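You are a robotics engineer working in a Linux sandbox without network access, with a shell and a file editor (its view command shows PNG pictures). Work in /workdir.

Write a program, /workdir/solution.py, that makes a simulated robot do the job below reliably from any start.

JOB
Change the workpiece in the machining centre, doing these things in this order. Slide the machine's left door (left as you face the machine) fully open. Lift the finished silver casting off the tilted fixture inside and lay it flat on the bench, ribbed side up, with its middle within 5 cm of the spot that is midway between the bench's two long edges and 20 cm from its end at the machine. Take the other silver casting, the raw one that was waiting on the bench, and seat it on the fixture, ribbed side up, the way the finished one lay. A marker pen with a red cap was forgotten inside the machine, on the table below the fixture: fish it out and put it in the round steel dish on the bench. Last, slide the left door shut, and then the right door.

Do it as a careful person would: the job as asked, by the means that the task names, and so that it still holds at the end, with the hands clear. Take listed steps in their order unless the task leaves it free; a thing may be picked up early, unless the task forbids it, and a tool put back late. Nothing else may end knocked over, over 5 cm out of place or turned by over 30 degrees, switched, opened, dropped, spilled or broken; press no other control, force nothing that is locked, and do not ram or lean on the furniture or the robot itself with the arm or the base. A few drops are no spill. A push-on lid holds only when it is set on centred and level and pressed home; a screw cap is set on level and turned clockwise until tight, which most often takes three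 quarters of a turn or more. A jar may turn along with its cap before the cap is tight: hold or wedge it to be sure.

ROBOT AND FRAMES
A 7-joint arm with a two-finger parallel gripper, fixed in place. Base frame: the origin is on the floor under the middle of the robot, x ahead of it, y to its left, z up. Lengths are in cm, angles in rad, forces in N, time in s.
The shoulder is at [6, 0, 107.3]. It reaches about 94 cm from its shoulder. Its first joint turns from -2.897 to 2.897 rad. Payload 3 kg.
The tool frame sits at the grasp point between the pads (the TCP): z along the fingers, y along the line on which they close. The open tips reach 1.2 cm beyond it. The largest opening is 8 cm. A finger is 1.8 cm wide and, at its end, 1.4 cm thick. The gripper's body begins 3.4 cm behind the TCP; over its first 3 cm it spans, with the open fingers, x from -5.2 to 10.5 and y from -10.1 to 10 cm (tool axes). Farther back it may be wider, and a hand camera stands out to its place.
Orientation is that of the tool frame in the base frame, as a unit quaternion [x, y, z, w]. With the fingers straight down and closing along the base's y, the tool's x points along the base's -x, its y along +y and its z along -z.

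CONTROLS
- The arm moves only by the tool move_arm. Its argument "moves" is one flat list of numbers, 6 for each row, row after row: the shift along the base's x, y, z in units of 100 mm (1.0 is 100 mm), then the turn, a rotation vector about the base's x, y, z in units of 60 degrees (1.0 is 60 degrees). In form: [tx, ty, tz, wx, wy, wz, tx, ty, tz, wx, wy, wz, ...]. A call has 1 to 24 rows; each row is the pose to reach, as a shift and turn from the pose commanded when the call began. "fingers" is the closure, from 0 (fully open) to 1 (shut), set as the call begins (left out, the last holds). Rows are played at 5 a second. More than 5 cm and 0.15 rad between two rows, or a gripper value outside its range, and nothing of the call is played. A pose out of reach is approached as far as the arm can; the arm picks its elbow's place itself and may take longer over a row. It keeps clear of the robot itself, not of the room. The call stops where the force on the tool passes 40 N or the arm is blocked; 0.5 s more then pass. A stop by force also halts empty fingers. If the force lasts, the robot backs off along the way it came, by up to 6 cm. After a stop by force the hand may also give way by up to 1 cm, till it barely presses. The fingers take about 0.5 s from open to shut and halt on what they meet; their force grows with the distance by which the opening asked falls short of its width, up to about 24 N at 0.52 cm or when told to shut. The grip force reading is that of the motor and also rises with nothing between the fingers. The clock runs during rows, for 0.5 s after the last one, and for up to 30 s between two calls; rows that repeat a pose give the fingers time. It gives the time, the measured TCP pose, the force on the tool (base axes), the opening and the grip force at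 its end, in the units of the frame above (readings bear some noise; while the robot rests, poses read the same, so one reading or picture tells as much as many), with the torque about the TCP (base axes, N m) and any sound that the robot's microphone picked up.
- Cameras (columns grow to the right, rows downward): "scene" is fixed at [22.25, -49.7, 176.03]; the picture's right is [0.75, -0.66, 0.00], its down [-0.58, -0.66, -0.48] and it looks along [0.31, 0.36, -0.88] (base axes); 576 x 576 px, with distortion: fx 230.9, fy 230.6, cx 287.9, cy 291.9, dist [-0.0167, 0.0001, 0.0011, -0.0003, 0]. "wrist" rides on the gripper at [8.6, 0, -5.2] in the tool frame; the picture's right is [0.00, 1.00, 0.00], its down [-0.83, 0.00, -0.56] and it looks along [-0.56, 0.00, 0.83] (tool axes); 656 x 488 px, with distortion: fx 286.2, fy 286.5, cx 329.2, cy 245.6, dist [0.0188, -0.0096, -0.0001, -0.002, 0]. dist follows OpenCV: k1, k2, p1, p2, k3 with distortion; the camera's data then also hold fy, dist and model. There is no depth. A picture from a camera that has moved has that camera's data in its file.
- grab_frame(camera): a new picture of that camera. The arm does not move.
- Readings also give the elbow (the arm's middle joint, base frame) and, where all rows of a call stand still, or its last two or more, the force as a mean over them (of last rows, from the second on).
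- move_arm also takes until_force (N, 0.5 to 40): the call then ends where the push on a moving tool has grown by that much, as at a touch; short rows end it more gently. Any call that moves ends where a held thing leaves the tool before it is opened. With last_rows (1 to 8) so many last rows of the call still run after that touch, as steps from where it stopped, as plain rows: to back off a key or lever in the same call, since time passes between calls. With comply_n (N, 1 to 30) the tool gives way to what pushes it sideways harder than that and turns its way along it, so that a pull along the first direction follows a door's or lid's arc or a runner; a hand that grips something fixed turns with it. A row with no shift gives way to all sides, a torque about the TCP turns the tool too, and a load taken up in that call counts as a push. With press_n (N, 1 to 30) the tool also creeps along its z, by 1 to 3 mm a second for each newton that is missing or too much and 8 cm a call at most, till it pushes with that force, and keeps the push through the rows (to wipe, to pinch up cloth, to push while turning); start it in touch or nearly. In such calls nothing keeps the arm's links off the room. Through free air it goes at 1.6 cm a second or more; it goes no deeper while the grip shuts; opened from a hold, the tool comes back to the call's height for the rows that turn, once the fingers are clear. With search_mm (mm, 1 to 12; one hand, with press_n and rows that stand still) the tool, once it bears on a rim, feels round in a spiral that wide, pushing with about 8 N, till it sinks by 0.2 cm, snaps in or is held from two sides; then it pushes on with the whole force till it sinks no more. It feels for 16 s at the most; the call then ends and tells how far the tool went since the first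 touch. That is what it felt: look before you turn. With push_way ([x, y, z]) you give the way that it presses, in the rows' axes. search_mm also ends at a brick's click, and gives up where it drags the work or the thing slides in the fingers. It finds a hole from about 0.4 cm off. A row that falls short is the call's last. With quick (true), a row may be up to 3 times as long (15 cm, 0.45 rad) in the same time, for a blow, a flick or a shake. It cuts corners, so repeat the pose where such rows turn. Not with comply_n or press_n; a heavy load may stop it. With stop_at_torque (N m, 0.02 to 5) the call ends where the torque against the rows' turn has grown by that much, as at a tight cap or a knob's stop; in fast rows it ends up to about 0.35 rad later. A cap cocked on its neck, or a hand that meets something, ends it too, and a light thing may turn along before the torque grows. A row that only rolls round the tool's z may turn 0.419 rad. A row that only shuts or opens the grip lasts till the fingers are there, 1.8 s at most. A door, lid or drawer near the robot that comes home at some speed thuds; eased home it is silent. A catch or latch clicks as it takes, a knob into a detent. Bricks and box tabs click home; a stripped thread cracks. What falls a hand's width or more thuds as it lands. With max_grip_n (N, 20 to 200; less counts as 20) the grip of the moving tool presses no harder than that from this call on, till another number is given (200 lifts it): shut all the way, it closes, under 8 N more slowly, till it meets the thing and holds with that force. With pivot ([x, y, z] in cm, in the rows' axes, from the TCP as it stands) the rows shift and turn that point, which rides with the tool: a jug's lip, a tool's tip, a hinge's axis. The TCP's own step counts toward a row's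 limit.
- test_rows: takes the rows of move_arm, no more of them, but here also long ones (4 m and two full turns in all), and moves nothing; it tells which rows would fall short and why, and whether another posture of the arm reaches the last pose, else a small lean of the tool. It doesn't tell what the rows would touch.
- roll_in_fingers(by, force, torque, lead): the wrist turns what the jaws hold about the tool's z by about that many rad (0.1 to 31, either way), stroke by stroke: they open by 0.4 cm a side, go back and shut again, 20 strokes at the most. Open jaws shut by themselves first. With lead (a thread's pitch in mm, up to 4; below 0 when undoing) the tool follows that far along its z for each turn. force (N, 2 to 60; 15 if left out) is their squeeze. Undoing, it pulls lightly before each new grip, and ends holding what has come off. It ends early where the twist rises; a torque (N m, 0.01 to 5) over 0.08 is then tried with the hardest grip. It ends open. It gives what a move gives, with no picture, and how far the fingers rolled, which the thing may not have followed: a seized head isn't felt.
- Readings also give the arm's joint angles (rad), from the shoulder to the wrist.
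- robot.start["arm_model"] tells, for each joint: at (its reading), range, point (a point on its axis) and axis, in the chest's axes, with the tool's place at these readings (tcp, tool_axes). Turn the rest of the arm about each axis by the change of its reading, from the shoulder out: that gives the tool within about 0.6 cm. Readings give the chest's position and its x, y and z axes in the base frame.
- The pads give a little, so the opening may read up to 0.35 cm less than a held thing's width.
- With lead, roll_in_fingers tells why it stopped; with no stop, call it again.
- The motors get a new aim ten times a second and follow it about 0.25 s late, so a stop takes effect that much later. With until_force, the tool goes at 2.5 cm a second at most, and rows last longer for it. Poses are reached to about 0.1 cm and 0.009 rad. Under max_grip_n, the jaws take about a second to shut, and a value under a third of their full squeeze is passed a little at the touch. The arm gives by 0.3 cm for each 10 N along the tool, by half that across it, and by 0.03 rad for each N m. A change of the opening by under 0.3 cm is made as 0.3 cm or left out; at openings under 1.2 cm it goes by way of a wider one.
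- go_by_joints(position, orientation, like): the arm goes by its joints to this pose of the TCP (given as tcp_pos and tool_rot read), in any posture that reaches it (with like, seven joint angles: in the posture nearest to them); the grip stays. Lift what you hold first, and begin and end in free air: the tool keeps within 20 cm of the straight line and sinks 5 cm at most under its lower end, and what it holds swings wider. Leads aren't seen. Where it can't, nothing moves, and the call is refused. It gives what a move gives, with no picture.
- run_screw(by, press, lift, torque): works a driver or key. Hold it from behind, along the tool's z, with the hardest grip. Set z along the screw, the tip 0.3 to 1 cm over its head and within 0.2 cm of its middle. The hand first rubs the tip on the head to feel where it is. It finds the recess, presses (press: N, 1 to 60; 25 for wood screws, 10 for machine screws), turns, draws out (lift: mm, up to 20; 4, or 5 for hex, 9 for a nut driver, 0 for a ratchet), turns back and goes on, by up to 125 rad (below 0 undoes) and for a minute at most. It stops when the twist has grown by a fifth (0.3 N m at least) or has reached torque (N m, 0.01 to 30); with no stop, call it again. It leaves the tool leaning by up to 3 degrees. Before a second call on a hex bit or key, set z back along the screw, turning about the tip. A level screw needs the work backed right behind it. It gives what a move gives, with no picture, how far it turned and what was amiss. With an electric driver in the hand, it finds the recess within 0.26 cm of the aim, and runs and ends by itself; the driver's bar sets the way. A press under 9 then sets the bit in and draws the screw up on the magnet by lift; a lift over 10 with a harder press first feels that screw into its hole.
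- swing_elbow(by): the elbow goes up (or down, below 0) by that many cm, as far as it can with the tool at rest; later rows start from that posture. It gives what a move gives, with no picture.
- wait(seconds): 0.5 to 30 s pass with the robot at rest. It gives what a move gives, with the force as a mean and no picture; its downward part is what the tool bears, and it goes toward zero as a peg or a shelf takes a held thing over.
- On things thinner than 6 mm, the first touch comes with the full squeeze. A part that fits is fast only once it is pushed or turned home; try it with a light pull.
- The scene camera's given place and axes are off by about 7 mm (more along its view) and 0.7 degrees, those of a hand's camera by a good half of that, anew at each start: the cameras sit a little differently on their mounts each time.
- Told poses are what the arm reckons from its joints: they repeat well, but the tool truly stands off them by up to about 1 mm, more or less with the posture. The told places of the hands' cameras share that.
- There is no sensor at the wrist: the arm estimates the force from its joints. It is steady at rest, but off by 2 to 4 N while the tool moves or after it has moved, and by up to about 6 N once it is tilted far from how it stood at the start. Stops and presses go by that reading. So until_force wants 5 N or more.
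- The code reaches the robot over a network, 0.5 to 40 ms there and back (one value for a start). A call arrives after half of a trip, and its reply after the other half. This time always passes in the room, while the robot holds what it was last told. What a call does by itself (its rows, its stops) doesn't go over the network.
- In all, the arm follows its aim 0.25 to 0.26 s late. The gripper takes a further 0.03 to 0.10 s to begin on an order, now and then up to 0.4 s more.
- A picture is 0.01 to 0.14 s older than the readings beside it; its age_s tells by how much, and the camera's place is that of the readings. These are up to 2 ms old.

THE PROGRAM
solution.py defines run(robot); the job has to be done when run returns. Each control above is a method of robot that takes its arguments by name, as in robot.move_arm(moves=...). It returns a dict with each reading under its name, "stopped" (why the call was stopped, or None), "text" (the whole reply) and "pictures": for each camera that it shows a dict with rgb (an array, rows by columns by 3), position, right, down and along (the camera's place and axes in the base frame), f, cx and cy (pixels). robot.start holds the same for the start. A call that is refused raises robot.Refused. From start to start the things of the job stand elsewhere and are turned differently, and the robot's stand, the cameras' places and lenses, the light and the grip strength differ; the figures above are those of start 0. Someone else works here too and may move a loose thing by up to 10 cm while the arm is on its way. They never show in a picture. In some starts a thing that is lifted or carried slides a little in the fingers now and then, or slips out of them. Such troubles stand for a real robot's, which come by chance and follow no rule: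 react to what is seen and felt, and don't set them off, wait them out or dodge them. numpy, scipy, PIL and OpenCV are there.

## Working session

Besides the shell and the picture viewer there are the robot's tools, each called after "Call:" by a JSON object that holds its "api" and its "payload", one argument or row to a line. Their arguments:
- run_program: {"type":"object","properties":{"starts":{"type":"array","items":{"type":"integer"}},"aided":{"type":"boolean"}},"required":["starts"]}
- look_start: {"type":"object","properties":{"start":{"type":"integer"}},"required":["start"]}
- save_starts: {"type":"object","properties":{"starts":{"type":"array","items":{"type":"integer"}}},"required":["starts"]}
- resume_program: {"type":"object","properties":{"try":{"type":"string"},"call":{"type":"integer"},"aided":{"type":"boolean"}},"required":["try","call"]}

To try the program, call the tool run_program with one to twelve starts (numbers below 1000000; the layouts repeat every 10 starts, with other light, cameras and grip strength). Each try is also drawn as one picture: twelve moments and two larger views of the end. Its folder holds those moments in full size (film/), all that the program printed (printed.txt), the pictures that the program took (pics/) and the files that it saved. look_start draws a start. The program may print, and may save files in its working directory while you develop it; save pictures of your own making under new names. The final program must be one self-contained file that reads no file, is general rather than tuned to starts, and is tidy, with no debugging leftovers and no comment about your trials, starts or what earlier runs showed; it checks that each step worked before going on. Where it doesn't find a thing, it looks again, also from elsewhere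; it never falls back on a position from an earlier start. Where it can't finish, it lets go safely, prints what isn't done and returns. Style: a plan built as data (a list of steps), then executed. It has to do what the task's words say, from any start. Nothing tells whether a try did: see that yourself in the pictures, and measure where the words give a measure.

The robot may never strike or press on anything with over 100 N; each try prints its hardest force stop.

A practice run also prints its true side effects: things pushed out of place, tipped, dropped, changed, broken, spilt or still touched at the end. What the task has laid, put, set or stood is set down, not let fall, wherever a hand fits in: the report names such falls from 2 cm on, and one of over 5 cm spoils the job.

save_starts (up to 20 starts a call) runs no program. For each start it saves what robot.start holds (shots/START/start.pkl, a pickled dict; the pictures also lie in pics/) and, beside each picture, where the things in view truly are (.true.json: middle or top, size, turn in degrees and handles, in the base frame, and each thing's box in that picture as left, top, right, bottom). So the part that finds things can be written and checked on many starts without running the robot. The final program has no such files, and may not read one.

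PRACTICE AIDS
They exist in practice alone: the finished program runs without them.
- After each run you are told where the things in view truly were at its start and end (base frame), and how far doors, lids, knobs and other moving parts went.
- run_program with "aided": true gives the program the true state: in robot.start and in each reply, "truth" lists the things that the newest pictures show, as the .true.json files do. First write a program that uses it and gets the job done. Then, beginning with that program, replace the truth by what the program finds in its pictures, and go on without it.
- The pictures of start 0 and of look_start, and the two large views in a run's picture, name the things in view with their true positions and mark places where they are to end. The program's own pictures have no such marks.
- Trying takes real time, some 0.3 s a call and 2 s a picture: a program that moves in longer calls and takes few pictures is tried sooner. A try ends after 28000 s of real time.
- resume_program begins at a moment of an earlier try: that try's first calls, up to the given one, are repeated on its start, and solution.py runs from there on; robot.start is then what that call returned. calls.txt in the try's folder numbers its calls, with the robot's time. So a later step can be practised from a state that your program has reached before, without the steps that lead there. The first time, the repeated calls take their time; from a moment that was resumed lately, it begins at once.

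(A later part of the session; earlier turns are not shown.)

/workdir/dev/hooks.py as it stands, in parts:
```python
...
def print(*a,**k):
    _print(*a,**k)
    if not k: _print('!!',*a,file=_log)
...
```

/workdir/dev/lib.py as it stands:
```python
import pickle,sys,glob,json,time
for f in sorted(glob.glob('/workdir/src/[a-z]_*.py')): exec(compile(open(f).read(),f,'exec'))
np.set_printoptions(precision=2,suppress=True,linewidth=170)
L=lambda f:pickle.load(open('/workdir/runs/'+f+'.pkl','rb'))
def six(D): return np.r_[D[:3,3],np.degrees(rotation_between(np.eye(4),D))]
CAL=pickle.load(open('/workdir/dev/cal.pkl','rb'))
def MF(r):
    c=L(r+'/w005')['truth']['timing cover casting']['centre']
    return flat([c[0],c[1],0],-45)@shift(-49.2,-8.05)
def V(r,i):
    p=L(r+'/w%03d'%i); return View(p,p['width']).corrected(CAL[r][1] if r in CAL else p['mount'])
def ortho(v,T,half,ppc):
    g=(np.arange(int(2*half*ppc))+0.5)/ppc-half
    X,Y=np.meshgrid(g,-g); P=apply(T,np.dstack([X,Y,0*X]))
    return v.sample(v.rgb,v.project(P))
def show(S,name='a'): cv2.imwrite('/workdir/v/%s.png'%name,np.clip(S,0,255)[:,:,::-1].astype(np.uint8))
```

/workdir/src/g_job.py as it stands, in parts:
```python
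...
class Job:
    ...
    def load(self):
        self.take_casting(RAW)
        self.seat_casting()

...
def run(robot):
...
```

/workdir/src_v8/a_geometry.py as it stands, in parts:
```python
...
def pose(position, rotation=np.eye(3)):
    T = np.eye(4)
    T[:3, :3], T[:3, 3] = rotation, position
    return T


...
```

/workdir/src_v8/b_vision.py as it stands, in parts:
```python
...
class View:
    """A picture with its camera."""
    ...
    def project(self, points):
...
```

```bash
cd /workdir; cat src/b_vision.py src/c_casting.py
```

```text
# -------------------------------------------------------------------- vision
# A shape is an array of points on a thing's edges: x, y, z and the edge's direction.

def circle(x, y, z, radius, spacing):
    a = np.linspace(0, 2 * math.pi, max(8, round(2 * math.pi * radius / spacing)), endpoint=False)
    cos, sin = np.cos(a), np.sin(a)
    return np.c_[x + radius * cos, y + radius * sin, z + 0 * a, -sin, cos, 0 * a]


def line(a, b, spacing):
    a, b = np.array(a, float), np.array(b, float)
    count = max(1, round(np.linalg.norm(b - a) / spacing))
    t = (np.arange(count)[:, None] + 0.5) / count
    return np.c_[a + t * (b - a), np.tile(unit(b - a), (count, 1))]


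class View:
    """A picture with its camera."""

    def __init__(self, picture, jaws=None):
        self.rgb = np.asarray(picture["rgb"], np.float32)
        self.grey = np.log(self.rgb.mean(axis=2) + 12)
        axes = np.column_stack([picture[k] for k in ("right", "down", "along")])
        self.told = pose(picture["position"], Rotation.from_matrix(axes).as_matrix())
        self.place = self.told
        self.focal = np.array([picture["f"], picture.get("fy", picture["f"])])
        self.middle = np.array([picture["cx"], picture["cy"]])
        self.dist = np.array(picture.get("dist", [0] * 5), float)
        self.free = np.zeros(self.grey.shape, np.uint8)
        self.free[3:-3, 3:-3] = 1
        if jaws is not None:
            self.hide_fingers(jaws)
        self.fields = {}

    def hide_fingers(self, jaws):
        for side in (-1, 1):
            outline = [(jaws * 14 - 22, 334), (jaws * 14 + 62, 334), (jaws * 25 + 135, 488),
                       (jaws * 22, 488), (jaws * 14 - 18, 420)]
            corners = [(self.middle[0] + side * x, y) for x, y in outline]
            cv2.fillPoly(self.free, [np.int32(corners)], 0)

    def corrected(self, mount_error):
        self.place = self.told @ twist(mount_error)
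        return self

    def project(self, points):
        c = (points - self.place[:3, 3]) @ self.place[:3, :3]
        depth = np.maximum(c[..., 2], 1e-3)
        x, y = np.clip(c[..., 0] / depth, -2, 2), np.clip(c[..., 1] / depth, -2, 2)
        k1, k2, p1, p2, k3 = self.dist
        r = x * x + y * y
        g = 1 + r * (k1 + r * (k2 + r * k3))
        return self.middle + self.focal * np.stack(
            [x * g + 2 * p1 * x * y + p2 * (r + 2 * x * x),
             y * g + p1 * (r + 2 * y * y) + 2 * p2 * x * y], axis=-1)

    def cast(self, pixel, height):
        """The point at a height that a pixel shows, leaving distortion aside."""
        ray = self.place[:3, :3] @ np.append((pixel - self.middle) / self.focal, 1)
        return self.place[:3, 3] + ray * (height - self.place[2, 3]) / min(ray[2], -1e-3)

    def scale(self, point):
        """Pixels per cm at a point."""
        return self.focal[0] / np.linalg.norm(point - self.place[:3, 3])

    @staticmethod
    def sample(image, pixels):
        at = pixels.reshape(-1, 2).astype(np.float32)
        rows = np.pad(at, ((0, -len(at) % 1024), (0, 0))).reshape(-1, 1024, 2)
        values = cv2.remap(image, rows, None, cv2.INTER_LINEAR).reshape(rows.size // 2, -1)
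        return values[:len(at)].reshape(pixels.shape[:-1] + image.shape[2:])

    def sees(self, pixels):
        return self.sample(self.free, pixels) > 0

    def thinned(self, T, shape):
        """Those of a shape's points that spread evenly over the picture."""
        pixels = self.project(apply(T, shape[:, :3]))
        seen = self.sees(pixels) | (not self.sees(pixels).any())
        return shape[seen][np.unique(pixels[seen] // 12, axis=0, return_index=True)[1]]

    def edges_at(self, poses, shape):
        """Where a shape's edge points fall in the picture, and their normals there."""
        R, t = poses[..., :3, :3], poses[..., None, :3, 3]
        points = shape[:, :3] @ np.swapaxes(R, -1, -2) + t
        tangents = shape[:, 3:] @ np.swapaxes(R, -1, -2)
        pixels = self.project(points)
        along = self.project(points + 0.02 * tangents) - pixels + 1e-9
        return pixels, unit(along[..., ::-1] * [1, -1])

    def edge_field(self, blur):
        """Strength and doubled direction of the edges, so that their sign does not count."""
        if blur not in self.fields:
            smooth = cv2.GaussianBlur(self.grey, (0, 0), max(0.7, blur / 2))
            gx, gy = (cv2.Sobel(smooth, -1, dx, 1 - dx, scale=1 / 8) for dx in (1, 0))
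            norm = gx * gx + gy * gy + (0.03 / max(1, blur / 2)) ** 2
            field = np.dstack([gx * gx - gy * gy, 2 * gx * gy]) / norm[..., None]
            self.fields[blur] = cv2.GaussianBlur(field * self.free[..., None], (0, 0), blur)
        return self.fields[blur]

    def match(self, poses, shape, blur):
        """How well the picture's edges bear out the shape at each pose (up to 1)."""
        scores = []
        for some in np.array_split(poses, 1 + len(poses) * len(shape) // 200000):
            pixels, n = self.edges_at(some, shape)
            field = self.sample(self.edge_field(blur), pixels)
            agree = (field[..., 0] * (n[..., 0] ** 2 - n[..., 1] ** 2)
                     + field[..., 1] * 2 * n[..., 0] * n[..., 1])
            scores.append(agree.mean(axis=1))
        return np.concatenate(scores)

    def measure(self, T, shape, reach):
        """The nearest clear edge, within reach pixels, for each of the shape's points."""
        pixels, n = self.edges_at(T, shape)
        seen = self.sees(pixels)
        steps = span(-reach - 1, reach + 1, 0.5)
        across = pixels[:, None] + steps[:, None] * n[:, None]
        along = (n[:, ::-1] * [1, -1])[:, None]
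        profile = sum(self.sample(self.grey, across + k * along) for k in (-1, 0, 1)) / 3
        slope = np.abs(profile[:, 2:] - profile[:, :-2])
        peak = (slope[:, 1:-1] >= slope[:, :-2]) & (slope[:, 1:-1] > slope[:, 2:])
        merit = np.sqrt(slope[:, 1:-1]) * peak * np.exp(-(steps[2:-2] / reach) ** 2)
        best, i = merit.argmax(axis=1) + 1, np.arange(len(pixels))
        left, top, right = slope[i, best - 1], slope[i, best], slope[i, best + 1]
        offset = steps[best + 1] + 0.25 * (right - left) / np.maximum(2 * top - left - right, 1e-6)
        found = seen & (merit.max(axis=1) > 0) & (top > 0.035)
        return shape[found, :3], (pixels + offset[:, None] * n)[found], n[found], seen.sum()

    def misfit(self, T, measured):
        points, pixels, normals, _ = measured
        return ((self.project(apply(T, points)) - pixels) * normals).sum(axis=1)

    def share(self, T, measured, tolerance):
        """The share of the points in view that lie on an edge."""
        return (np.abs(self.misfit(T, measured)) < tolerance).sum() / max(measured[3], 1)


def peaks(scores, count):
    """Indices of the best local maxima of a grid of scores."""
    tops = np.flatnonzero(scores == maximum_filter(scores, 5))
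    return tops[np.argsort(-scores.ravel()[tops])[:count]]


def away_from(poses, others):
    """Which of the poses lie well away from all the others."""
    return np.all([np.linalg.norm(poses[:, :3, 3] - T[:3, 3], axis=1) > 12 for T in others], axis=0)


def fit_pose(view, shape, T, reaches):
    """Draw a pose onto the picture's edges. Returns it and the share of points that fit."""
    for reach in reaches:
        measured = view.measure(T, shape, reach)
        if len(measured[0]) < 40:
            return T, 0.0
        step = least_squares(lambda s: view.misfit(T @ twist(s), measured), np.zeros(6),
                             loss="cauchy", f_scale=reach / 4, x_scale=[1, 1, 1, 0.1, 0.1, 0.1])
        T = T @ twist(step.x)
    return T, view.share(T, measured, reach / 3)


# --------------------------------------------------------------- the casting
# Its frame lies at the middle of its bounding box, with z out of the ribbed side.

HALF_THICKNESS = 1.5
BORE = (-1.91, -0.98)
OUTLINE = np.array([
    (-2.36, 16.16), (-0.34, 16.16), (0.66, 12.03), (8.39, 6.01), (13.44, 4.88), (17.89, -2.76),
    (17.87, -6.44), (14.95, -8.42), (8.07, -9.96), (8.07, -13.93), (3.6, -16.25), (-0.86, -16.25),
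    (-2.65, -12.58), (-8.69, -7.59), (-13.75, -4.96), (-17.86, -4.55)])
BOLT_HOLES = [
    (-1.23, 14.82), (-0.02, 10.83), (4.09, 7.83), (7.9, 4.75), (12.59, 3.73), (16.6, -4.35),
    (14.9, -7.04), (7.0, -9.27), (6.7, -13.17), (3.11, -10.79), (-1.52, -11.81), (-7.74, -6.71),
    (-15.87, -3.61), (-11.36, 2.0), (-6.43, 8.81), (8.91, -3.96)]
BORE_RINGS = [(3.9, 1.45), (5.01, 1.48), (7.89, 1.08), (8.41, 0.88)]  # radius, z
CUPS = [  # x, y, z, radii
    (12.31, -0.96, 1.26, (2.78, 3.3)), (1.08, -14.02, 1.31, (1.02, 1.64)),
    (-0.71, -10.48, 0.65, (0.53, 1.02))]
SPOKES = 17.25 + 45 * np.arange(8)
RIBS = [  # from, to, z, half width
    ((6.0, -5.16), (15.5, -4.97), 1.03, 0.27), ((6.0, -7.02), (13.5, -7.31), 0.42, 0.15),
    ((4.15, -8.31), (5.03, -14.31), 0.84, 0.15),
    *[(BORE + 5.3 * toward(a)[:2], BORE + 7.2 * toward(a)[:2], 0.62, 0.15)
      for a in SPOKES]]
POCKETS = [(*(BORE + 6.45 * toward(a)[:2]), 1.55) for a in SPOKES + 22.5]  # between the spokes


def wall_edges(a, b, z, offsets, spacing):
    a, b = np.append(a, z), np.append(b, z)
    normal = np.cross([0, 0, 1.0], unit(b - a))
    return [line(a + d * normal, b + d * normal, spacing) for d in offsets]


def casting_shape(spacing):
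    parts = [circle(*BORE, z, r, spacing) for r, z in BORE_RINGS]
    parts += [circle(x, y, 1.24, r, spacing * 0.6) for x, y in BOLT_HOLES for r in (0.34, 0.91)]
    parts += [circle(x, y, z, r, spacing) for x, y, z, radii in CUPS for r in radii]
    for a, b in zip(OUTLINE, np.roll(OUTLINE, -1, axis=0)):
        parts += wall_edges(a, b, 1.21, (0, -0.65), spacing)
    for a, b, z, half in RIBS:
        parts += wall_edges(a, b, z, (-half, half), spacing)
    return np.vstack(parts)


CASTING = casting_shape(0.45)
CASTING_SPARSE = CASTING[::4]
BORE_ONLY = np.vstack([circle(0, 0, z, r, 1.5) for r, z in BORE_RINGS])
FROM_BORE = shift(-BORE[0], -BORE[1])
RIM = np.vstack([line((*a, 0), (*b, 0), 1.0)[:, :3]
                 for a, b in zip(OUTLINE, np.roll(OUTLINE, -1, axis=0))])


def settle_casting(view, T):
    """Fit the casting from a pose that is within a few millimetres."""
    pixels = view.scale(T[:3, 3])
    return fit_pose(view, CASTING, T, [max(2.0, k * pixels) for k in (0.35, 0.25, 0.15, 0.12)])


def best_casting(view, poses, expected, blur):
    """Climb from the poses that the picture bears out best, and fit the casting from the top."""
    shape, chance = view.thinned(expected, CASTING), np.random.default_rng(0)
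    for blur in np.maximum(blur / np.array([1, 1.5, 2, 3]), 1.0):
        best = poses[np.argsort(-view.match(poses, shape, blur))[:30]]
        spread = blur / view.scale(expected[:3, 3]) * np.repeat([0.75, 0.1], 3)
        poses = combine(best, [np.eye(4), *map(twist, chance.normal(size=(80, 6)) * spread)])
    best = poses[np.argsort(-view.match(poses, shape, blur))[:4]]
    return max((settle_casting(view, T) for T in best), key=lambda fit: fit[1])


def search_casting(view, middle, reach, tilt, yaws, others=()):
    """The casting within reach of a place, found by its bore and then its turn, and a score."""
    lean = turn("x", tilt)
    area = span(-reach, reach, 0.6)
    places = pose(middle) @ shifts(area, area, [apply(lean, [*BORE, 0])[2]])
    slopes = np.arange(yaws[0] + 10, yaws[-1], 20) if tilt else [0]
    scores = np.max([view.match(places @ turn("z", a) @ lean, BORE_ONLY, 1.5) for a in slopes], 0)
    bores = places[peaks((scores * away_from(places, others)).reshape(len(area), -1), 8)]
    poses = combine(bores, turns("z", yaws), lean @ FROM_BORE)
    found = []
    for T in poses[np.argsort(-view.match(poses, CASTING_SPARSE, 1.5))[:5]]:
        near = span(-0.6, 0.6, 0.3)
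        close = combine(pose(T[:3, 3]), shifts(near, near), turns("z", span(-2, 2, 1)),
                        pose([0, 0, 0], T[:3, :3]))
        scores = view.match(close, CASTING, 0.7)
        found.append((close[scores.argmax()], scores.max()))
    return max(found, key=lambda fit: fit[1])


def casting_near(view, T, reach):
    """The casting within about reach cm of a pose, and twice as many degrees."""
    near, tilts = span(-reach, reach, reach / 4), span(-2 * reach, 2 * reach, 2 * reach)
    poses = combine(T, shifts(near, near, near[::2]), turns("z", tilts), turns("x", tilts))
    return best_casting(view, poses, T, reach / 6 * view.scale(T[:3, 3]))


def casting_in_fingers(view, tool, held):
    """The casting in the grip, where it may have swung, sunk or slid along its ring."""
    swings = combine(turns("y", span(-24, 24, 3)),
                     shifts(span(-0.4, 0.4, 0.2), [0], span(-0.3, 1.2, 0.3)))
    along_ring = combine(inverse(FROM_BORE), turns("z", span(-15, 15, 2)), FROM_BORE)
    poses = combine(tool, swings, held, along_ring)
    below_camera = ((view.place[:3, 3] - poses[:, :3, 3]) * poses[:, :3, 2]).sum(axis=1) > 4
    return best_casting(view, poses[below_camera], tool @ held, 6.0)
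```

Call:
{"api": "run_program", "payload": {
  "starts": [400,401,402,403,404,405,406,407,408,409],
  "aided": false
}}

```text
start 400: the program ran to its end; ended at 463 s after 222 calls; force stops 0; side effects: none; picture: runs/074_start400/film.png
truly, at the start (base frame, cm): left machine door middle [62.4, 6.1, 145.3], slid to 0.0 (shut 0.0, open 44.8); timing cover casting middle [78.7, -37.8, 125.5], turned -135.0 degrees; robot bench top [36.4, 105.0, 72.0], turned -135.0 degrees; raw timing cover middle [19.1, 70.1, 73.5], turned -135.0 degrees; fixture seat top [79.3, -38.6, 124.3], turned -135.0 degrees; marker pen middle [57.6, -32.3, 92.9], turned 45.0 degrees; chip dish middle [47.4, 34.7, 74.1], turned -135.0 degrees; right machine door middle [-8.3, -64.7, 145.3], slid to 44.8 (shut 0.0, open 44.8); front fixture clamp middle [61.2, -30.6, 117.7], turned to 72.0 degrees (shut 0.0, open 72.0); front piston rod middle [62.3, -32.7, 111.7], slid to 1.33 (shut 0.0, open 1.3)
truly, at the end (base frame, cm): left machine door middle [62.4, 6.1, 145.3], slid to -0.0 (shut 0.0, open 44.8); timing cover casting middle [60.3, 60.7, 73.5], turned -112.0 degrees; robot bench top [36.4, 105.0, 72.0], turned -135.0 degrees; raw timing cover middle [78.7, -37.8, 125.5], turned -135.0 degrees; fixture seat top [79.3, -38.6, 124.3], turned -135.0 degrees; marker pen middle [47.3, 34.6, 76.3], turned -44.0 degrees; chip dish middle [47.4, 34.7, 74.1], turned -135.0 degrees; right machine door middle [23.4, -33.0, 145.3], slid to -0.0 (shut 0.0, open 44.8)
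truly, parts that move: left machine door slides from 0 (shut) to 448 (open) mm: 0 at the start, 0 to 448 on the way, -0 at the end; right machine door slides from 0 (shut) to 448 (open) mm: 448 at the start, -0 to 448 on the way, -0 at the end; front fixture clamp turns from 0 (shut) to 72 (open) degrees: 72 at the start, 72 to 72 on the way, 72 at the end; front piston rod slides from 0 (shut) to 13 (open) mm: 13.3 at the start, 13.3 to 13.3 on the way, 13.3 at the end; right fixture clamp turns from 0 (shut) to 72 (open) degrees: 72 at the start, 72 to 72 on the way, 72 at the end; tilting fixture turns from 0 (shut) to 35 (open) degrees: 35 at the start, 35 to 35 on the way, 35 at the end; left fixture clamp turns from 0 (shut) to 72 (open) degrees: 72 at the start, 72 to 72 on the way, 72 at the end; right piston rod slides from 0 (shut) to 13 (open) mm: 13.3 at the start, 13.3 to 13.3 on the way, 13.3 at the end
The job is done.

start 401: the program ran to its end; ended at 431 s after 200 calls; force stops 0; side effects: none; picture: runs/074_start401/film.png
truly, at the start (base frame, cm): left machine door middle [62.4, 6.0, 145.3], slid to 0.0 (shut 0.0, open 44.8); timing cover casting middle [78.7, -37.9, 125.5], turned -135.0 degrees; robot bench top [36.4, 105.0, 72.0], turned -135.0 degrees; raw timing cover middle [26.0, 75.8, 73.5], turned -49.0 degrees; fixture seat top [79.3, -38.6, 124.3], turned -135.0 degrees; marker pen middle [55.6, -36.8, 92.9], turned -2.0 degrees; chip dish middle [47.4, 34.6, 74.1], turned -135.0 degrees; right machine door middle [-8.3, -64.7, 145.3], slid to 44.8 (shut 0.0, open 44.8)
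truly, at the end (base frame, cm): left machine door middle [62.4, 6.0, 145.3], slid to -0.0 (shut 0.0, open 44.8); timing cover casting middle [60.6, 60.6, 73.5], turned -112.0 degrees; robot bench top [36.4, 105.0, 72.0], turned -135.0 degrees; raw timing cover middle [78.8, -37.8, 125.5], turned -135.0 degrees; fixture seat top [79.3, -38.6, 124.3], turned -135.0 degrees; chip dish middle [47.4, 34.6, 74.1], turned -135.0 degrees; right machine door middle [23.4, -33.0, 145.3], slid to -0.0 (shut 0.0, open 44.8)
truly, parts that move: left machine door slides from 0 (shut) to 448 (open) mm: 0 at the start, 0 to 447.6 on the way, -0 at the end; right machine door slides from 0 (shut) to 448 (open) mm: 448 at the start, -0 to 448 on the way, -0 at the end; front fixture clamp turns from 0 (shut) to 72 (open) degrees: 72 at the start, 72 to 72 on the way, 72 at the end; front piston rod slides from 0 (shut) to 13 (open) mm: 13.3 at the start, 13.3 to 13.3 on the way, 13.3 at the end; right fixture clamp turns from 0 (shut) to 72 (open) degrees: 72 at the start, 72 to 72 on the way, 72 at the end; tilting fixture turns from 0 (shut) to 35 (open) degrees: 35 at the start, 35 to 35 on the way, 35 at the end; left fixture clamp turns from 0 (shut) to 72 (open) degrees: 72 at the start, 72 to 72 on the way, 72 at the end; right piston rod slides from 0 (shut) to 13 (open) mm: 13.3 at the start, 13.3 to 13.3 on the way, 13.3 at the end
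The job is done.

start 402: the program ran to its end; ended at 461 s after 213 calls; force stops 0; side effects: none; picture: runs/074_start402/film.png
truly, at the start (base frame, cm): left machine door middle [62.4, 13.1, 145.3], slid to 0.0 (shut 0.0, open 44.8); timing cover casting middle [78.7, -30.8, 125.5], turned -135.0 degrees; robot bench top [36.4, 112.1, 72.0], turned -135.0 degrees; raw timing cover middle [24.2, 80.7, 73.5], turned 39.0 degrees; fixture seat top [79.3, -31.5, 124.3], turned -135.0 degrees; marker pen middle [61.9, -24.0, 92.9], turned -86.0 degrees; chip dish middle [47.4, 41.7, 74.1], turned -135.0 degrees; right machine door middle [-8.3, -57.6, 145.3], slid to 44.8 (shut 0.0, open 44.8)
truly, at the end (base frame, cm): left machine door middle [62.4, 13.1, 145.3], slid to -0.0 (shut 0.0, open 44.8); timing cover casting middle [60.0, 66.7, 73.5], turned -165.0 degrees; raw timing cover middle [78.7, -30.8, 125.5], turned -135.0 degrees; fixture seat top [79.3, -31.5, 124.3], turned -135.0 degrees; right machine door middle [23.4, -25.9, 145.3], slid to -0.0 (shut 0.0, open 44.8)
truly, parts that move: left machine door slides from 0 (shut) to 448 (open) mm: 0 at the start, 0 to 448 on the way, -0 at the end; right machine door slides from 0 (shut) to 448 (open) mm: 448 at the start, -0 to 448 on the way, -0 at the end; front fixture clamp turns from 0 (shut) to 72 (open) degrees: 72 at the start, 72 to 72 on the way, 72 at the end; front piston rod slides from 0 (shut) to 13 (open) mm: 13.3 at the start, 13.3 to 13.3 on the way, 13.3 at the end; right fixture clamp turns from 0 (shut) to 72 (open) degrees: 72 at the start, 72 to 72 on the way, 72 at the end; tilting fixture turns from 0 (shut) to 35 (open) degrees: 35 at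 the start, 35 to 35 on the way, 35 at the end; left fixture clamp turns from 0 (shut) to 72 (open) degrees: 72 at the start, 72 to 72 on the way, 72 at the end; right piston rod slides from 0 (shut) to 13 (open) mm: 13.3 at the start, 13.3 to 13.3 on the way, 13.3 at the end
The job is done.

start 403: the program ran to its end; ended at 463 s after 213 calls; force stops 0; side effects: none; picture: runs/074_start403/film.png
truly, at the start (base frame, cm): left machine door middle [62.4, 13.1, 145.3], slid to 0.0 (shut 0.0, open 44.8); timing cover casting middle [78.7, -30.8, 125.5], turned -135.0 degrees; robot bench top [36.4, 112.1, 72.0], turned -135.0 degrees; raw timing cover middle [21.9, 80.5, 73.5], turned 52.0 degrees; fixture seat top [79.3, -31.5, 124.3], turned -135.0 degrees; marker pen middle [59.4, -22.8, 92.9], turned 93.0 degrees; chip dish middle [47.4, 41.7, 74.1], turned -135.0 degrees; right machine door middle [-8.3, -57.6, 145.3], slid to 44.8 (shut 0.0, open 44.8)
truly, at the end (base frame, cm): left machine door middle [62.4, 13.1, 145.3], slid to -0.0 (shut 0.0, open 44.8); timing cover casting middle [60.0, 67.4, 73.5], turned -138.0 degrees; raw timing cover middle [78.7, -30.8, 125.5], turned -135.0 degrees; fixture seat top [79.3, -31.5, 124.3], turned -135.0 degrees; chip dish middle [47.4, 41.7, 74.1], turned -135.0 degrees; right machine door middle [23.4, -25.9, 145.3], slid to -0.0 (shut 0.0, open 44.8)
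truly, parts that move: left machine door slides from 0 (shut) to 448 (open) mm: 0 at the start, 0 to 448 on the way, -0 at the end; right machine door slides from 0 (shut) to 448 (open) mm: 448 at the start, -0 to 448 on the way, -0 at the end; front fixture clamp turns from 0 (shut) to 72 (open) degrees: 72 at the start, 72 to 72 on the way, 72 at the end; front piston rod slides from 0 (shut) to 13 (open) mm: 13.3 at the start, 13.3 to 13.3 on the way, 13.3 at the end; right fixture clamp turns from 0 (shut) to 72 (open) degrees: 72 at the start, 72 to 72 on the way, 72 at the end; tilting fixture turns from 0 (shut) to 35 (open) degrees: 35 at the start, 35 to 35 on the way, 35 at the end; left fixture clamp turns from 0 (shut) to 72 (open) degrees: 72 at the start, 72 to 72 on the way, 72 at the end; right piston rod slides from 0 (shut) to 13 (open) mm: 13.3 at the start, 13.3 to 13.3 on the way, 13.3 at the end
The job is done.

start 404: the program ran to its end; ended at 509 s after 237 calls; force stops 1, the hardest at 40 N; side effects: none; picture: runs/074_start404/film.png
truly, at the start (base frame, cm): left machine door middle [62.4, 13.1, 145.3], slid to 0.0 (shut 0.0, open 44.8); timing cover casting middle [78.7, -30.8, 125.5], turned -135.0 degrees; robot bench top [36.4, 112.1, 72.0], turned -135.0 degrees; raw timing cover middle [19.1, 77.2, 73.5], turned -135.0 degrees; fixture seat top [79.3, -31.5, 124.3], turned -135.0 degrees; marker pen middle [69.9, -16.8, 92.9], turned 178.0 degrees; chip dish middle [47.4, 41.7, 74.1], turned -135.0 degrees; right machine door middle [-8.3, -57.6, 145.3], slid to 44.8 (shut 0.0, open 44.8)
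truly, at the end (base frame, cm): left machine door middle [62.4, 13.1, 145.3], slid to -0.0 (shut 0.0, open 44.8); timing cover casting middle [60.0, 67.3, 73.5], turned -138.0 degrees; robot bench top [36.4, 112.1, 72.0], turned -135.0 degrees; raw timing cover middle [78.7, -30.8, 125.5], turned -135.0 degrees; fixture seat top [79.3, -31.5, 124.3], turned -135.0 degrees; chip dish middle [47.4, 41.7, 74.1], turned -135.0 degrees; right machine door middle [23.4, -25.9, 145.3], slid to -0.0 (shut 0.0, open 44.8)
truly, parts that move: left machine door slides from 0 (shut) to 448 (open) mm: 0 at the start, 0 to 448 on the way, -0 at the end; right machine door slides from 0 (shut) to 448 (open) mm: 448 at the start, -0 to 448 on the way, -0 at the end; front fixture clamp turns from 0 (shut) to 72 (open) degrees: 72 at the start, 72 to 72 on the way, 72 at the end; front piston rod slides from 0 (shut) to 13 (open) mm: 13.3 at the start, 13.3 to 13.3 on the way, 13.3 at the end; right fixture clamp turns from 0 (shut) to 72 (open) degrees: 72 at the start, 72 to 72 on the way, 72 at the end; tilting fixture turns from 0 (shut) to 35 (open) degrees: 35 at the start, 35 to 35 on the way, 35 at the end; left fixture clamp turns from 0 (shut) to 72 (open) degrees: 72 at the start, 72 to 72 on the way, 72 at the end; right piston rod slides from 0 (shut) to 13 (open) mm: 13.3 at the start, 13.3 to 13.3 on the way, 13.3 at the end
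Trouble with 'seat the raw casting on the fixture': stopped in row 11: the held thing left the tool; the commanded pose is now the measured one
Trouble with 'seat the raw casting on the fixture': stopped in row 7: the force on the tool passed its limit at 40 N (the readings are from after the stop); the commanded pose is now the measured one
The job is done.

start 405: the program ran to its end; ended at 463 s after 222 calls; force stops 0; side effects: none; picture: runs/074_start405/film.png
truly, at the start (base frame, cm): left machine door middle [62.4, 13.1, 145.3], slid to 0.0 (shut 0.0, open 44.8); timing cover casting middle [78.7, -30.8, 125.5], turned -135.0 degrees; robot bench top [36.4, 112.1, 72.0], turned -135.0 degrees; raw timing cover middle [19.1, 77.2, 73.5], turned -135.0 degrees; fixture seat top [79.3, -31.5, 124.3], turned -135.0 degrees; marker pen middle [62.6, -21.0, 92.9], turned -114.0 degrees; chip dish middle [47.4, 41.7, 74.1], turned -135.0 degrees; right machine door middle [-8.3, -57.6, 145.3], slid to 44.8 (shut 0.0, open 44.8)
truly, at the end (base frame, cm): left machine door middle [62.4, 13.1, 145.3], slid to -0.0 (shut 0.0, open 44.8); timing cover casting middle [60.0, 67.7, 73.5], turned -137.0 degrees; robot bench top [36.4, 112.1, 72.0], turned -135.0 degrees; raw timing cover middle [78.7, -30.8, 125.5], turned -135.0 degrees; fixture seat top [79.3, -31.5, 124.3], turned -135.0 degrees; chip dish middle [47.4, 41.7, 74.1], turned -135.0 degrees; right machine door middle [23.4, -25.9, 145.3], slid to -0.0 (shut 0.0, open 44.8)
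truly, parts that move: left machine door slides from 0 (shut) to 448 (open) mm: 0 at the start, 0 to 448 on the way, -0 at the end; right machine door slides from 0 (shut) to 448 (open) mm: 448 at the start, -0 to 448 on the way, -0 at the end; front fixture clamp turns from 0 (shut) to 72 (open) degrees: 72 at the start, 72 to 72 on the way, 72 at the end; front piston rod slides from 0 (shut) to 13 (open) mm: 13.3 at the start, 13.3 to 13.3 on the way, 13.3 at the end; right fixture clamp turns from 0 (shut) to 72 (open) degrees: 72 at the start, 72 to 72 on the way, 72 at the end; tilting fixture turns from 0 (shut) to 35 (open) degrees: 35 at the start, 35 to 35 on the way, 35 at the end; left fixture clamp turns from 0 (shut) to 72 (open) degrees: 72 at the start, 72 to 72 on the way, 72 at the end; right piston rod slides from 0 (shut) to 13 (open) mm: 13.3 at the start, 13.3 to 13.3 on the way, 13.3 at the end
The job is done.

start 406: the program ran to its end; ended at 477 s after 216 calls; force stops 0; side effects: none; picture: runs/074_start406/film.png
truly, at the start (base frame, cm): left machine door middle [62.4, 13.1, 145.3], slid to 0.0 (shut 0.0, open 44.8); timing cover casting middle [78.7, -30.8, 125.5], turned -135.0 degrees; robot bench top [36.4, 112.1, 72.0], turned -135.0 degrees; raw timing cover middle [25.7, 82.0, 73.5], turned -39.0 degrees; fixture seat top [79.3, -31.5, 124.3], turned -135.0 degrees; marker pen middle [67.3, -18.0, 92.9], turned -2.0 degrees; chip dish middle [47.4, 41.7, 74.1], turned -135.0 degrees; right machine door middle [-8.3, -57.6, 145.3], slid to 44.8 (shut 0.0, open 44.8)
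truly, at the end (base frame, cm): left machine door middle [62.4, 13.1, 145.3], slid to -0.0 (shut 0.0, open 44.8); timing cover casting middle [59.7, 67.4, 73.5], turned -128.0 degrees; raw timing cover middle [78.7, -30.8, 125.5], turned -135.0 degrees; fixture seat top [79.3, -31.5, 124.3], turned -135.0 degrees; chip dish middle [47.4, 41.7, 74.1], turned -135.0 degrees; right machine door middle [23.4, -25.9, 145.3], slid to -0.0 (shut 0.0, open 44.8)
truly, parts that move: left machine door slides from 0 (shut) to 448 (open) mm: 0 at the start, 0 to 448 on the way, -0 at the end; right machine door slides from 0 (shut) to 448 (open) mm: 448 at the start, -0 to 448 on the way, -0 at the end; front fixture clamp turns from 0 (shut) to 72 (open) degrees: 72 at the start, 72 to 72 on the way, 72 at the end; front piston rod slides from 0 (shut) to 13 (open) mm: 13.3 at the start, 13.3 to 13.3 on the way, 13.3 at the end; right fixture clamp turns from 0 (shut) to 72 (open) degrees: 72 at the start, 72 to 72 on the way, 72 at the end; tilting fixture turns from 0 (shut) to 35 (open) degrees: 35 at the start, 35 to 35 on the way, 35 at the end; left fixture clamp turns from 0 (shut) to 72 (open) degrees: 72 at the start, 72 to 72 on the way, 72 at the end; right piston rod slides from 0 (shut) to 13 (open) mm: 13.3 at the start, 13.3 to 13.3 on the way, 13.3 at the end
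The job is done.

start 407: the program ran to its end; ended at 428 s after 201 calls; force stops 0; side effects: none; picture: runs/074_start407/film.png
truly, at the start (base frame, cm): left machine door middle [62.4, 6.0, 145.3], slid to 0.0 (shut 0.0, open 44.8); timing cover casting middle [78.7, -37.9, 125.5], turned -135.0 degrees; robot bench top [36.4, 105.0, 72.0], turned -135.0 degrees; raw timing cover middle [19.1, 70.1, 73.5], turned -135.0 degrees; fixture seat top [79.3, -38.6, 124.3], turned -135.0 degrees; marker pen middle [62.6, -30.5, 92.9], turned -87.0 degrees; chip dish middle [47.4, 34.6, 74.1], turned -135.0 degrees; right machine door middle [-8.3, -64.7, 145.3], slid to 44.8 (shut 0.0, open 44.8)
truly, at the end (base frame, cm): left machine door middle [62.4, 6.0, 145.3], slid to -0.0 (shut 0.0, open 44.8); timing cover casting middle [60.3, 60.6, 73.5], turned -122.0 degrees; robot bench top [36.4, 105.0, 72.0], turned -135.0 degrees; raw timing cover middle [78.7, -37.9, 125.5], turned -135.0 degrees; fixture seat top [79.3, -38.6, 124.3], turned -135.0 degrees; chip dish middle [47.4, 34.6, 74.1], turned -135.0 degrees; right machine door middle [23.4, -33.0, 145.3], slid to -0.0 (shut 0.0, open 44.8)
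truly, parts that move: left machine door slides from 0 (shut) to 448 (open) mm: 0 at the start, 0 to 448 on the way, -0 at the end; right machine door slides from 0 (shut) to 448 (open) mm: 448 at the start, -0 to 448 on the way, -0 at the end; front fixture clamp turns from 0 (shut) to 72 (open) degrees: 72 at the start, 72 to 72 on the way, 72 at the end; front piston rod slides from 0 (shut) to 13 (open) mm: 13.3 at the start, 13.3 to 13.3 on the way, 13.3 at the end; right fixture clamp turns from 0 (shut) to 72 (open) degrees: 72 at the start, 72 to 72 on the way, 72 at the end; tilting fixture turns from 0 (shut) to 35 (open) degrees: 35 at the start, 35 to 35 on the way, 35 at the end; left fixture clamp turns from 0 (shut) to 72 (open) degrees: 72 at the start, 72 to 72 on the way, 72 at the end; right piston rod slides from 0 (shut) to 13 (open) mm: 13.3 at the start, 13.3 to 13.3 on the way, 13.3 at the end
The job is done.

start 408: the program ran to its end; ended at 432 s after 201 calls; force stops 0; side effects: none; picture: runs/074_start408/film.png
truly, at the start (base frame, cm): left machine door middle [62.4, 6.0, 145.3], slid to 0.0 (shut 0.0, open 44.8); timing cover casting middle [78.7, -37.9, 125.5], turned -135.0 degrees; robot bench top [36.4, 105.0, 72.0], turned -135.0 degrees; raw timing cover middle [19.1, 70.1, 73.5], turned -135.0 degrees; fixture seat top [79.3, -38.6, 124.3], turned -135.0 degrees; marker pen middle [69.2, -24.8, 92.9], turned 127.0 degrees; chip dish middle [47.4, 34.6, 74.1], turned -135.0 degrees; right machine door middle [-8.3, -64.7, 145.3], slid to 44.8 (shut 0.0, open 44.8)
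truly, at the end (base frame, cm): left machine door middle [62.4, 6.0, 145.3], slid to -0.0 (shut 0.0, open 44.8); timing cover casting middle [60.6, 60.9, 73.5], turned -112.0 degrees; robot bench top [36.4, 105.0, 72.0], turned -135.0 degrees; raw timing cover middle [78.7, -37.9, 125.5], turned -135.0 degrees; fixture seat top [79.3, -38.6, 124.3], turned -135.0 degrees; chip dish middle [47.4, 34.6, 74.1], turned -135.0 degrees; right machine door middle [23.4, -33.0, 145.3], slid to -0.0 (shut 0.0, open 44.8)
truly, parts that move: left machine door slides from 0 (shut) to 448 (open) mm: 0 at the start, 0 to 448 on the way, -0 at the end; right machine door slides from 0 (shut) to 448 (open) mm: 448 at the start, -0 to 448 on the way, -0 at the end; front fixture clamp turns from 0 (shut) to 72 (open) degrees: 72 at the start, 72 to 72 on the way, 72 at the end; front piston rod slides from 0 (shut) to 13 (open) mm: 13.3 at the start, 13.3 to 13.3 on the way, 13.3 at the end; right fixture clamp turns from 0 (shut) to 72 (open) degrees: 72 at the start, 72 to 72 on the way, 72 at the end; tilting fixture turns from 0 (shut) to 35 (open) degrees: 35 at the start, 35 to 35 on the way, 35 at the end; left fixture clamp turns from 0 (shut) to 72 (open) degrees: 72 at the start, 72 to 72 on the way, 72 at the end; right piston rod slides from 0 (shut) to 13 (open) mm: 13.3 at the start, 13.3 to 13.3 on the way, 13.3 at the end
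The job is done.

start 409: the program ran to its end; ended at 495 s after 239 calls; force stops 0; side effects: none; picture: runs/074_start409/film.png
truly, at the start (base frame, cm): left machine door middle [62.4, 6.0, 145.3], slid to 0.0 (shut 0.0, open 44.8); timing cover casting middle [78.7, -37.9, 125.5], turned -135.0 degrees; robot bench top [36.4, 105.0, 72.0], turned -135.0 degrees; raw timing cover middle [19.1, 70.1, 73.5], turned -135.0 degrees; fixture seat top [79.3, -38.6, 124.3], turned -135.0 degrees; marker pen middle [50.9, -37.9, 92.9], turned -127.0 degrees; chip dish middle [47.4, 34.6, 74.1], turned -135.0 degrees; right machine door middle [-8.3, -64.7, 145.3], slid to 44.8 (shut 0.0, open 44.8)
truly, at the end (base frame, cm): left machine door middle [62.4, 6.0, 145.3], slid to -0.0 (shut 0.0, open 44.8); timing cover casting middle [60.5, 60.6, 73.5], turned -112.0 degrees; raw timing cover middle [78.7, -37.9, 125.5], turned -135.0 degrees; fixture seat top [79.3, -38.6, 124.3], turned -135.0 degrees; chip dish middle [47.4, 34.6, 74.1], turned -135.0 degrees; right machine door middle [23.4, -33.0, 145.3], slid to -0.0 (shut 0.0, open 44.8)
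truly, parts that move: left machine door slides from 0 (shut) to 448 (open) mm: 0 at the start, 0 to 448 on the way, -0 at the end; right machine door slides from 0 (shut) to 448 (open) mm: 448 at the start, -0 to 448 on the way, -0 at the end; front fixture clamp turns from 0 (shut) to 72 (open) degrees: 72 at the start, 72 to 72 on the way, 72 at the end; front piston rod slides from 0 (shut) to 13 (open) mm: 13.3 at the start, 13.3 to 13.3 on the way, 13.3 at the end; right fixture clamp turns from 0 (shut) to 72 (open) degrees: 72 at the start, 72 to 72 on the way, 72 at the end; tilting fixture turns from 0 (shut) to 35 (open) degrees: 35 at the start, 35 to 35 on the way, 35 at the end; left fixture clamp turns from 0 (shut) to 72 (open) degrees: 72 at the start, 72 to 72 on the way, 72 at the end; right piston rod slides from 0 (shut) to 13 (open) mm: 13.3 at the start, 13.3 to 13.3 on the way, 13.3 at the end
The job is done.
```

```bash
cd /workdir/dev; cat > sheet.py <<'E'
# sheet.py run... : the last picture of each run that looks at the dish
exec(open('lib.py').read())
import os
S=[]
for r in sys.argv[1:]:
    far=int(r[-1]) in (2,3,4,5,6); dish=np.array([47.4,41.7 if far else 34.6,76])
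    for f in sorted(glob.glob('/workdir/runs/%s/pics/*_wrist.json'%r))[::-1]:
        d=json.load(open(f)); d['rgb']=cv2.imread(f[:-4]+'png')[:,:,::-1]
        v=View(d); p=v.project(dish)
        if np.linalg.norm(v.place[:3,3]-dish)<48 and 60<p[0]<596 and 40<p[1]<380 and (dish-v.place[:3,3])@v.place[:3,2]>10: break
    im=np.ascontiguousarray(ortho(v,pose(dish),13,10)); cv2.putText(im,r[-3:]+' '+os.path.basename(f)[:3],(4,18),0,0.6,(255,255,0),2); S.append(im)
while len(S)%5: S.append(0*S[0])
show(np.vstack([np.hstack(S[i:i+5]) for i in range(0,len(S),5)]))
E
python3 sheet.py 074_start40{0,1,2,3,4,5,6,7,8,9}; awk '{print}' ../runs/074_start404/calls.txt | sed -n 88,135p | tr '\n' ';' | cut -c1-1500; ls ../runs/074_start404/pics/*.png | xargs -n1 basename | tr '\n' ' '
```

```text
88 194.5 s move_arm;89 195.5 s wait;90 195.5 s grab_frame;91 198.8 s move_arm;92 199.8 s wait;93 199.8 s grab_frame;94 202.2 s move_arm;95 206.9 s move_arm;96 208.2 s move_arm;97 210.8 s move_arm;98 211.8 s wait;99 214.1 s move_arm;100 216.8 s move_arm;101 217.8 s wait;102 217.8 s grab_frame;103 220.2 s move_arm;104 223.1 s move_arm;105 224.1 s wait;106 224.1 s grab_frame;107 227.3 s move_arm;108 228.3 s wait;109 228.3 s grab_frame;110 230.6 s move_arm;111 235.3 s move_arm;112 236.6 s move_arm;113 241.1 s move_arm;114 242.1 s wait;115 242.1 s grab_frame;116 244.8 s move_arm;117 249.5 s move_arm;118 254.2 s move_arm;119 258.9 s move_arm;120 263.2 s move_arm;121 265.6 s go_by_joints;122 266.6 s wait;123 266.6 s grab_frame;124 271.8 s move_arm;125 277.0 s move_arm;126 278.0 s wait;127 278.0 s grab_frame;128 280.7 s move_arm;129 281.7 s wait;130 283.6 s move_arm;131 288.2 s move_arm;132 292.8 s move_arm;133 296.7 s move_arm;134 300.6 s move_arm;135 302.1 s move_arm;
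000_scene.png 000_wrist.png 007_wrist.png 011_wrist.png 014_wrist.png 018_wrist.png 026_wrist.png 048_wrist.png 052_wrist.png 061_wrist.png 064_wrist.png 067_wrist.png 075_wrist.png 085_wrist.png 090_wrist.png 103_wrist.png 109_wrist.png 115_wrist.png 118_wrist.png 129_wrist.png 133_wrist.png 137_wrist.png 144_wrist.png 153_wrist.png 158_wrist.png 169_wrist.png 175_wrist.png 178_wrist.png 183_wrist.png 193_wrist.png 197_wrist.png 202_wrist.png 222_wrist.png 224_wrist.png 228_wrist.png 235_wrist.png 241_wrist.png 257_wrist.png 262_wrist.png 279_wrist.png 
```

View /workdir/v/a.png

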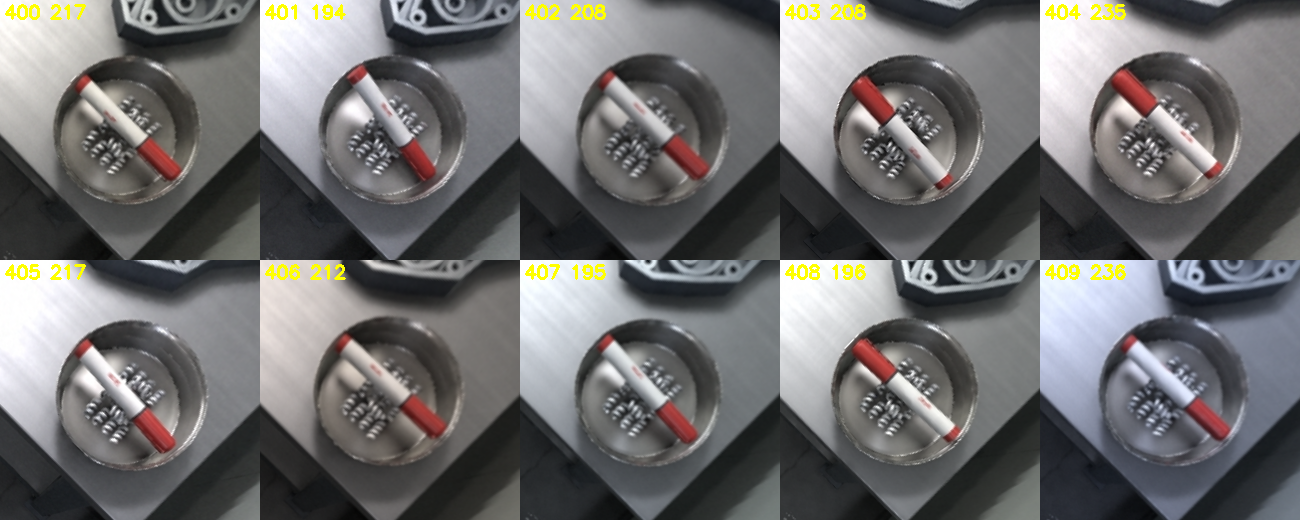

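View /workdir/runs/074_start404/film.png

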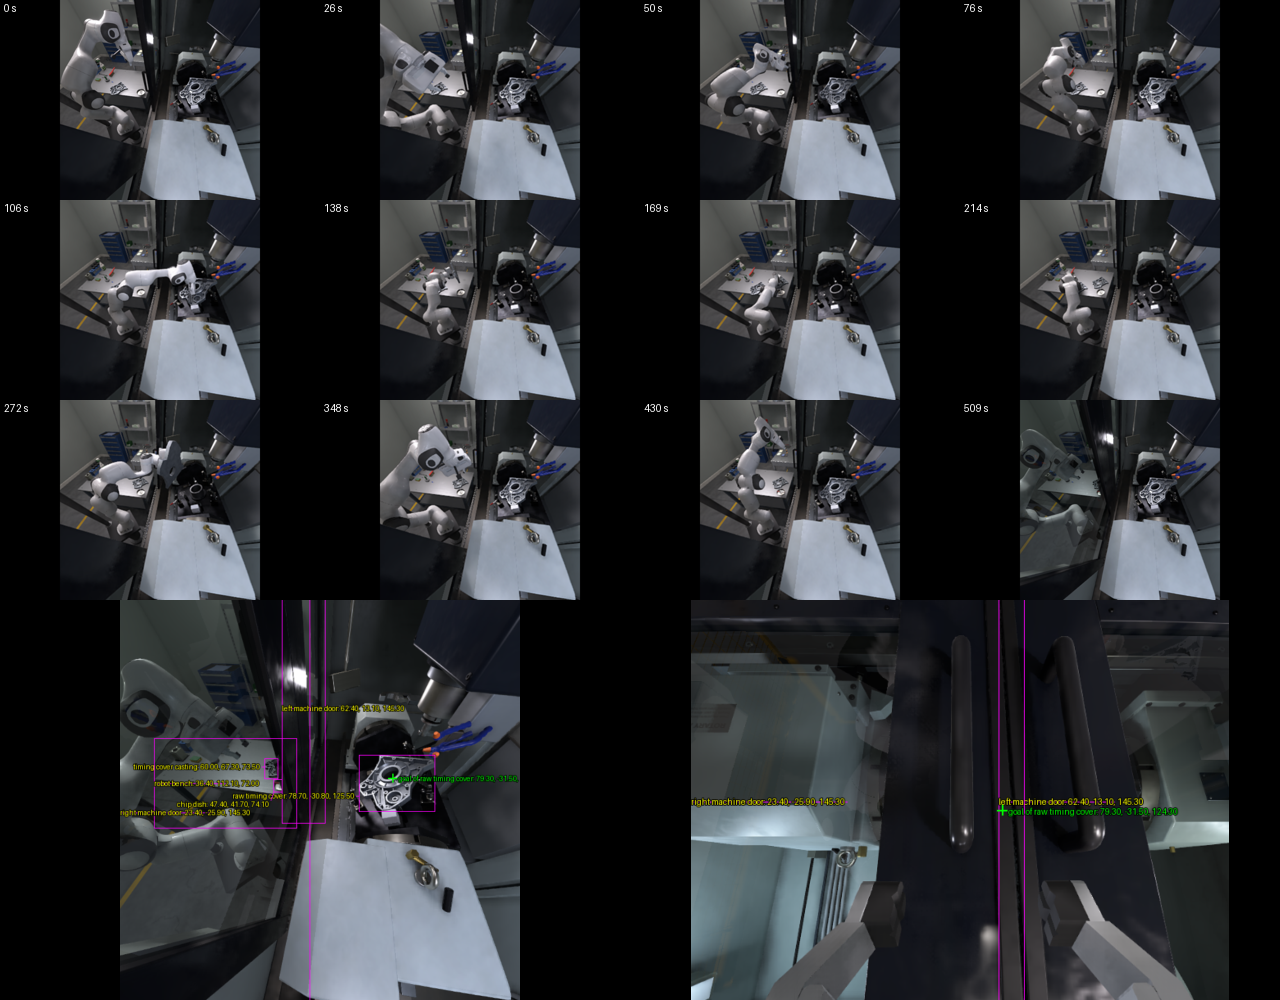

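```bash
cd /workdir/dev; python3 - <<'E'
import cv2,numpy as np
S=[cv2.resize(cv2.imread('/workdir/runs/074_start404/pics/%03d_wrist.png'%i),None,fx=0.66,fy=0.66,interpolation=cv2.INTER_AREA) for i in (144,153,158,169,175,178,183,193,197)]
cv2.imwrite('/workdir/v/a.png',np.vstack([np.hstack(S[i:i+3]) for i in (0,3,6)]))
E
sed -n 128,170p ../runs/074_start404/calls.txt | tr '\n' ';'; for i in 144 153 158 169 175 178 183; do python3 -c "
import json;d=json.load(open('/workdir/runs/074_start404/pics/${i}_wrist.json'));print($i,d['position'],d['along'])"; done
```

```text
128 280.7 s move_arm;129 281.7 s wait;130 283.6 s move_arm;131 288.2 s move_arm;132 292.8 s move_arm;133 296.7 s move_arm;134 300.6 s move_arm;135 302.1 s move_arm;136 303.1 s wait;137 303.1 s grab_frame;138 308.5 s move_arm;139 311.8 s move_arm;140 315.1 s move_arm;141 316.1 s wait;142 316.1 s grab_frame;143 319.2 s move_arm;144 320.2 s wait;145 320.2 s grab_frame;146 323.0 s move_arm;147 327.1 s move_arm;148 328.1 s wait;149 328.1 s grab_frame;150 331.7 s move_arm;151 334.4 s move_arm;152 336.3 s move_arm;153 340.0 s move_arm;154 343.4 s move_arm;155 347.7 s move_arm;156 352.0 s move_arm;157 353.0 s wait;158 353.0 s grab_frame;159 357.1 s move_arm;160 360.2 s move_arm;161 361.2 s wait;162 361.2 s grab_frame;163 362.6 s move_arm;164 366.1 s move_arm;165 367.1 s wait;166 367.1 s grab_frame;167 370.2 s move_arm;168 372.6 s move_arm;169 374.6 s move_arm;170 375.9 s move_arm;144 [21.97, 70.08, 83.44] [-0.3773, 0.4184, -0.8262]
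153 [47.13, 32.18, 134.53] [0.2328, -0.9682, 0.0916]
158 [73.49, -31.02, 142.57] [0.0865, 0.0494, -0.995]
169 [47.17, 32.13, 134.4] [0.229, -0.9684, 0.0992]
175 [72.89, -31.12, 142.46] [0.1179, 0.0665, -0.9908]
178 [73.96, -32.45, 139.14] [0.1649, 0.0337, -0.9858]
183 [75.38, -33.95, 135.57] [0.2084, 0.0092, -0.978]
```

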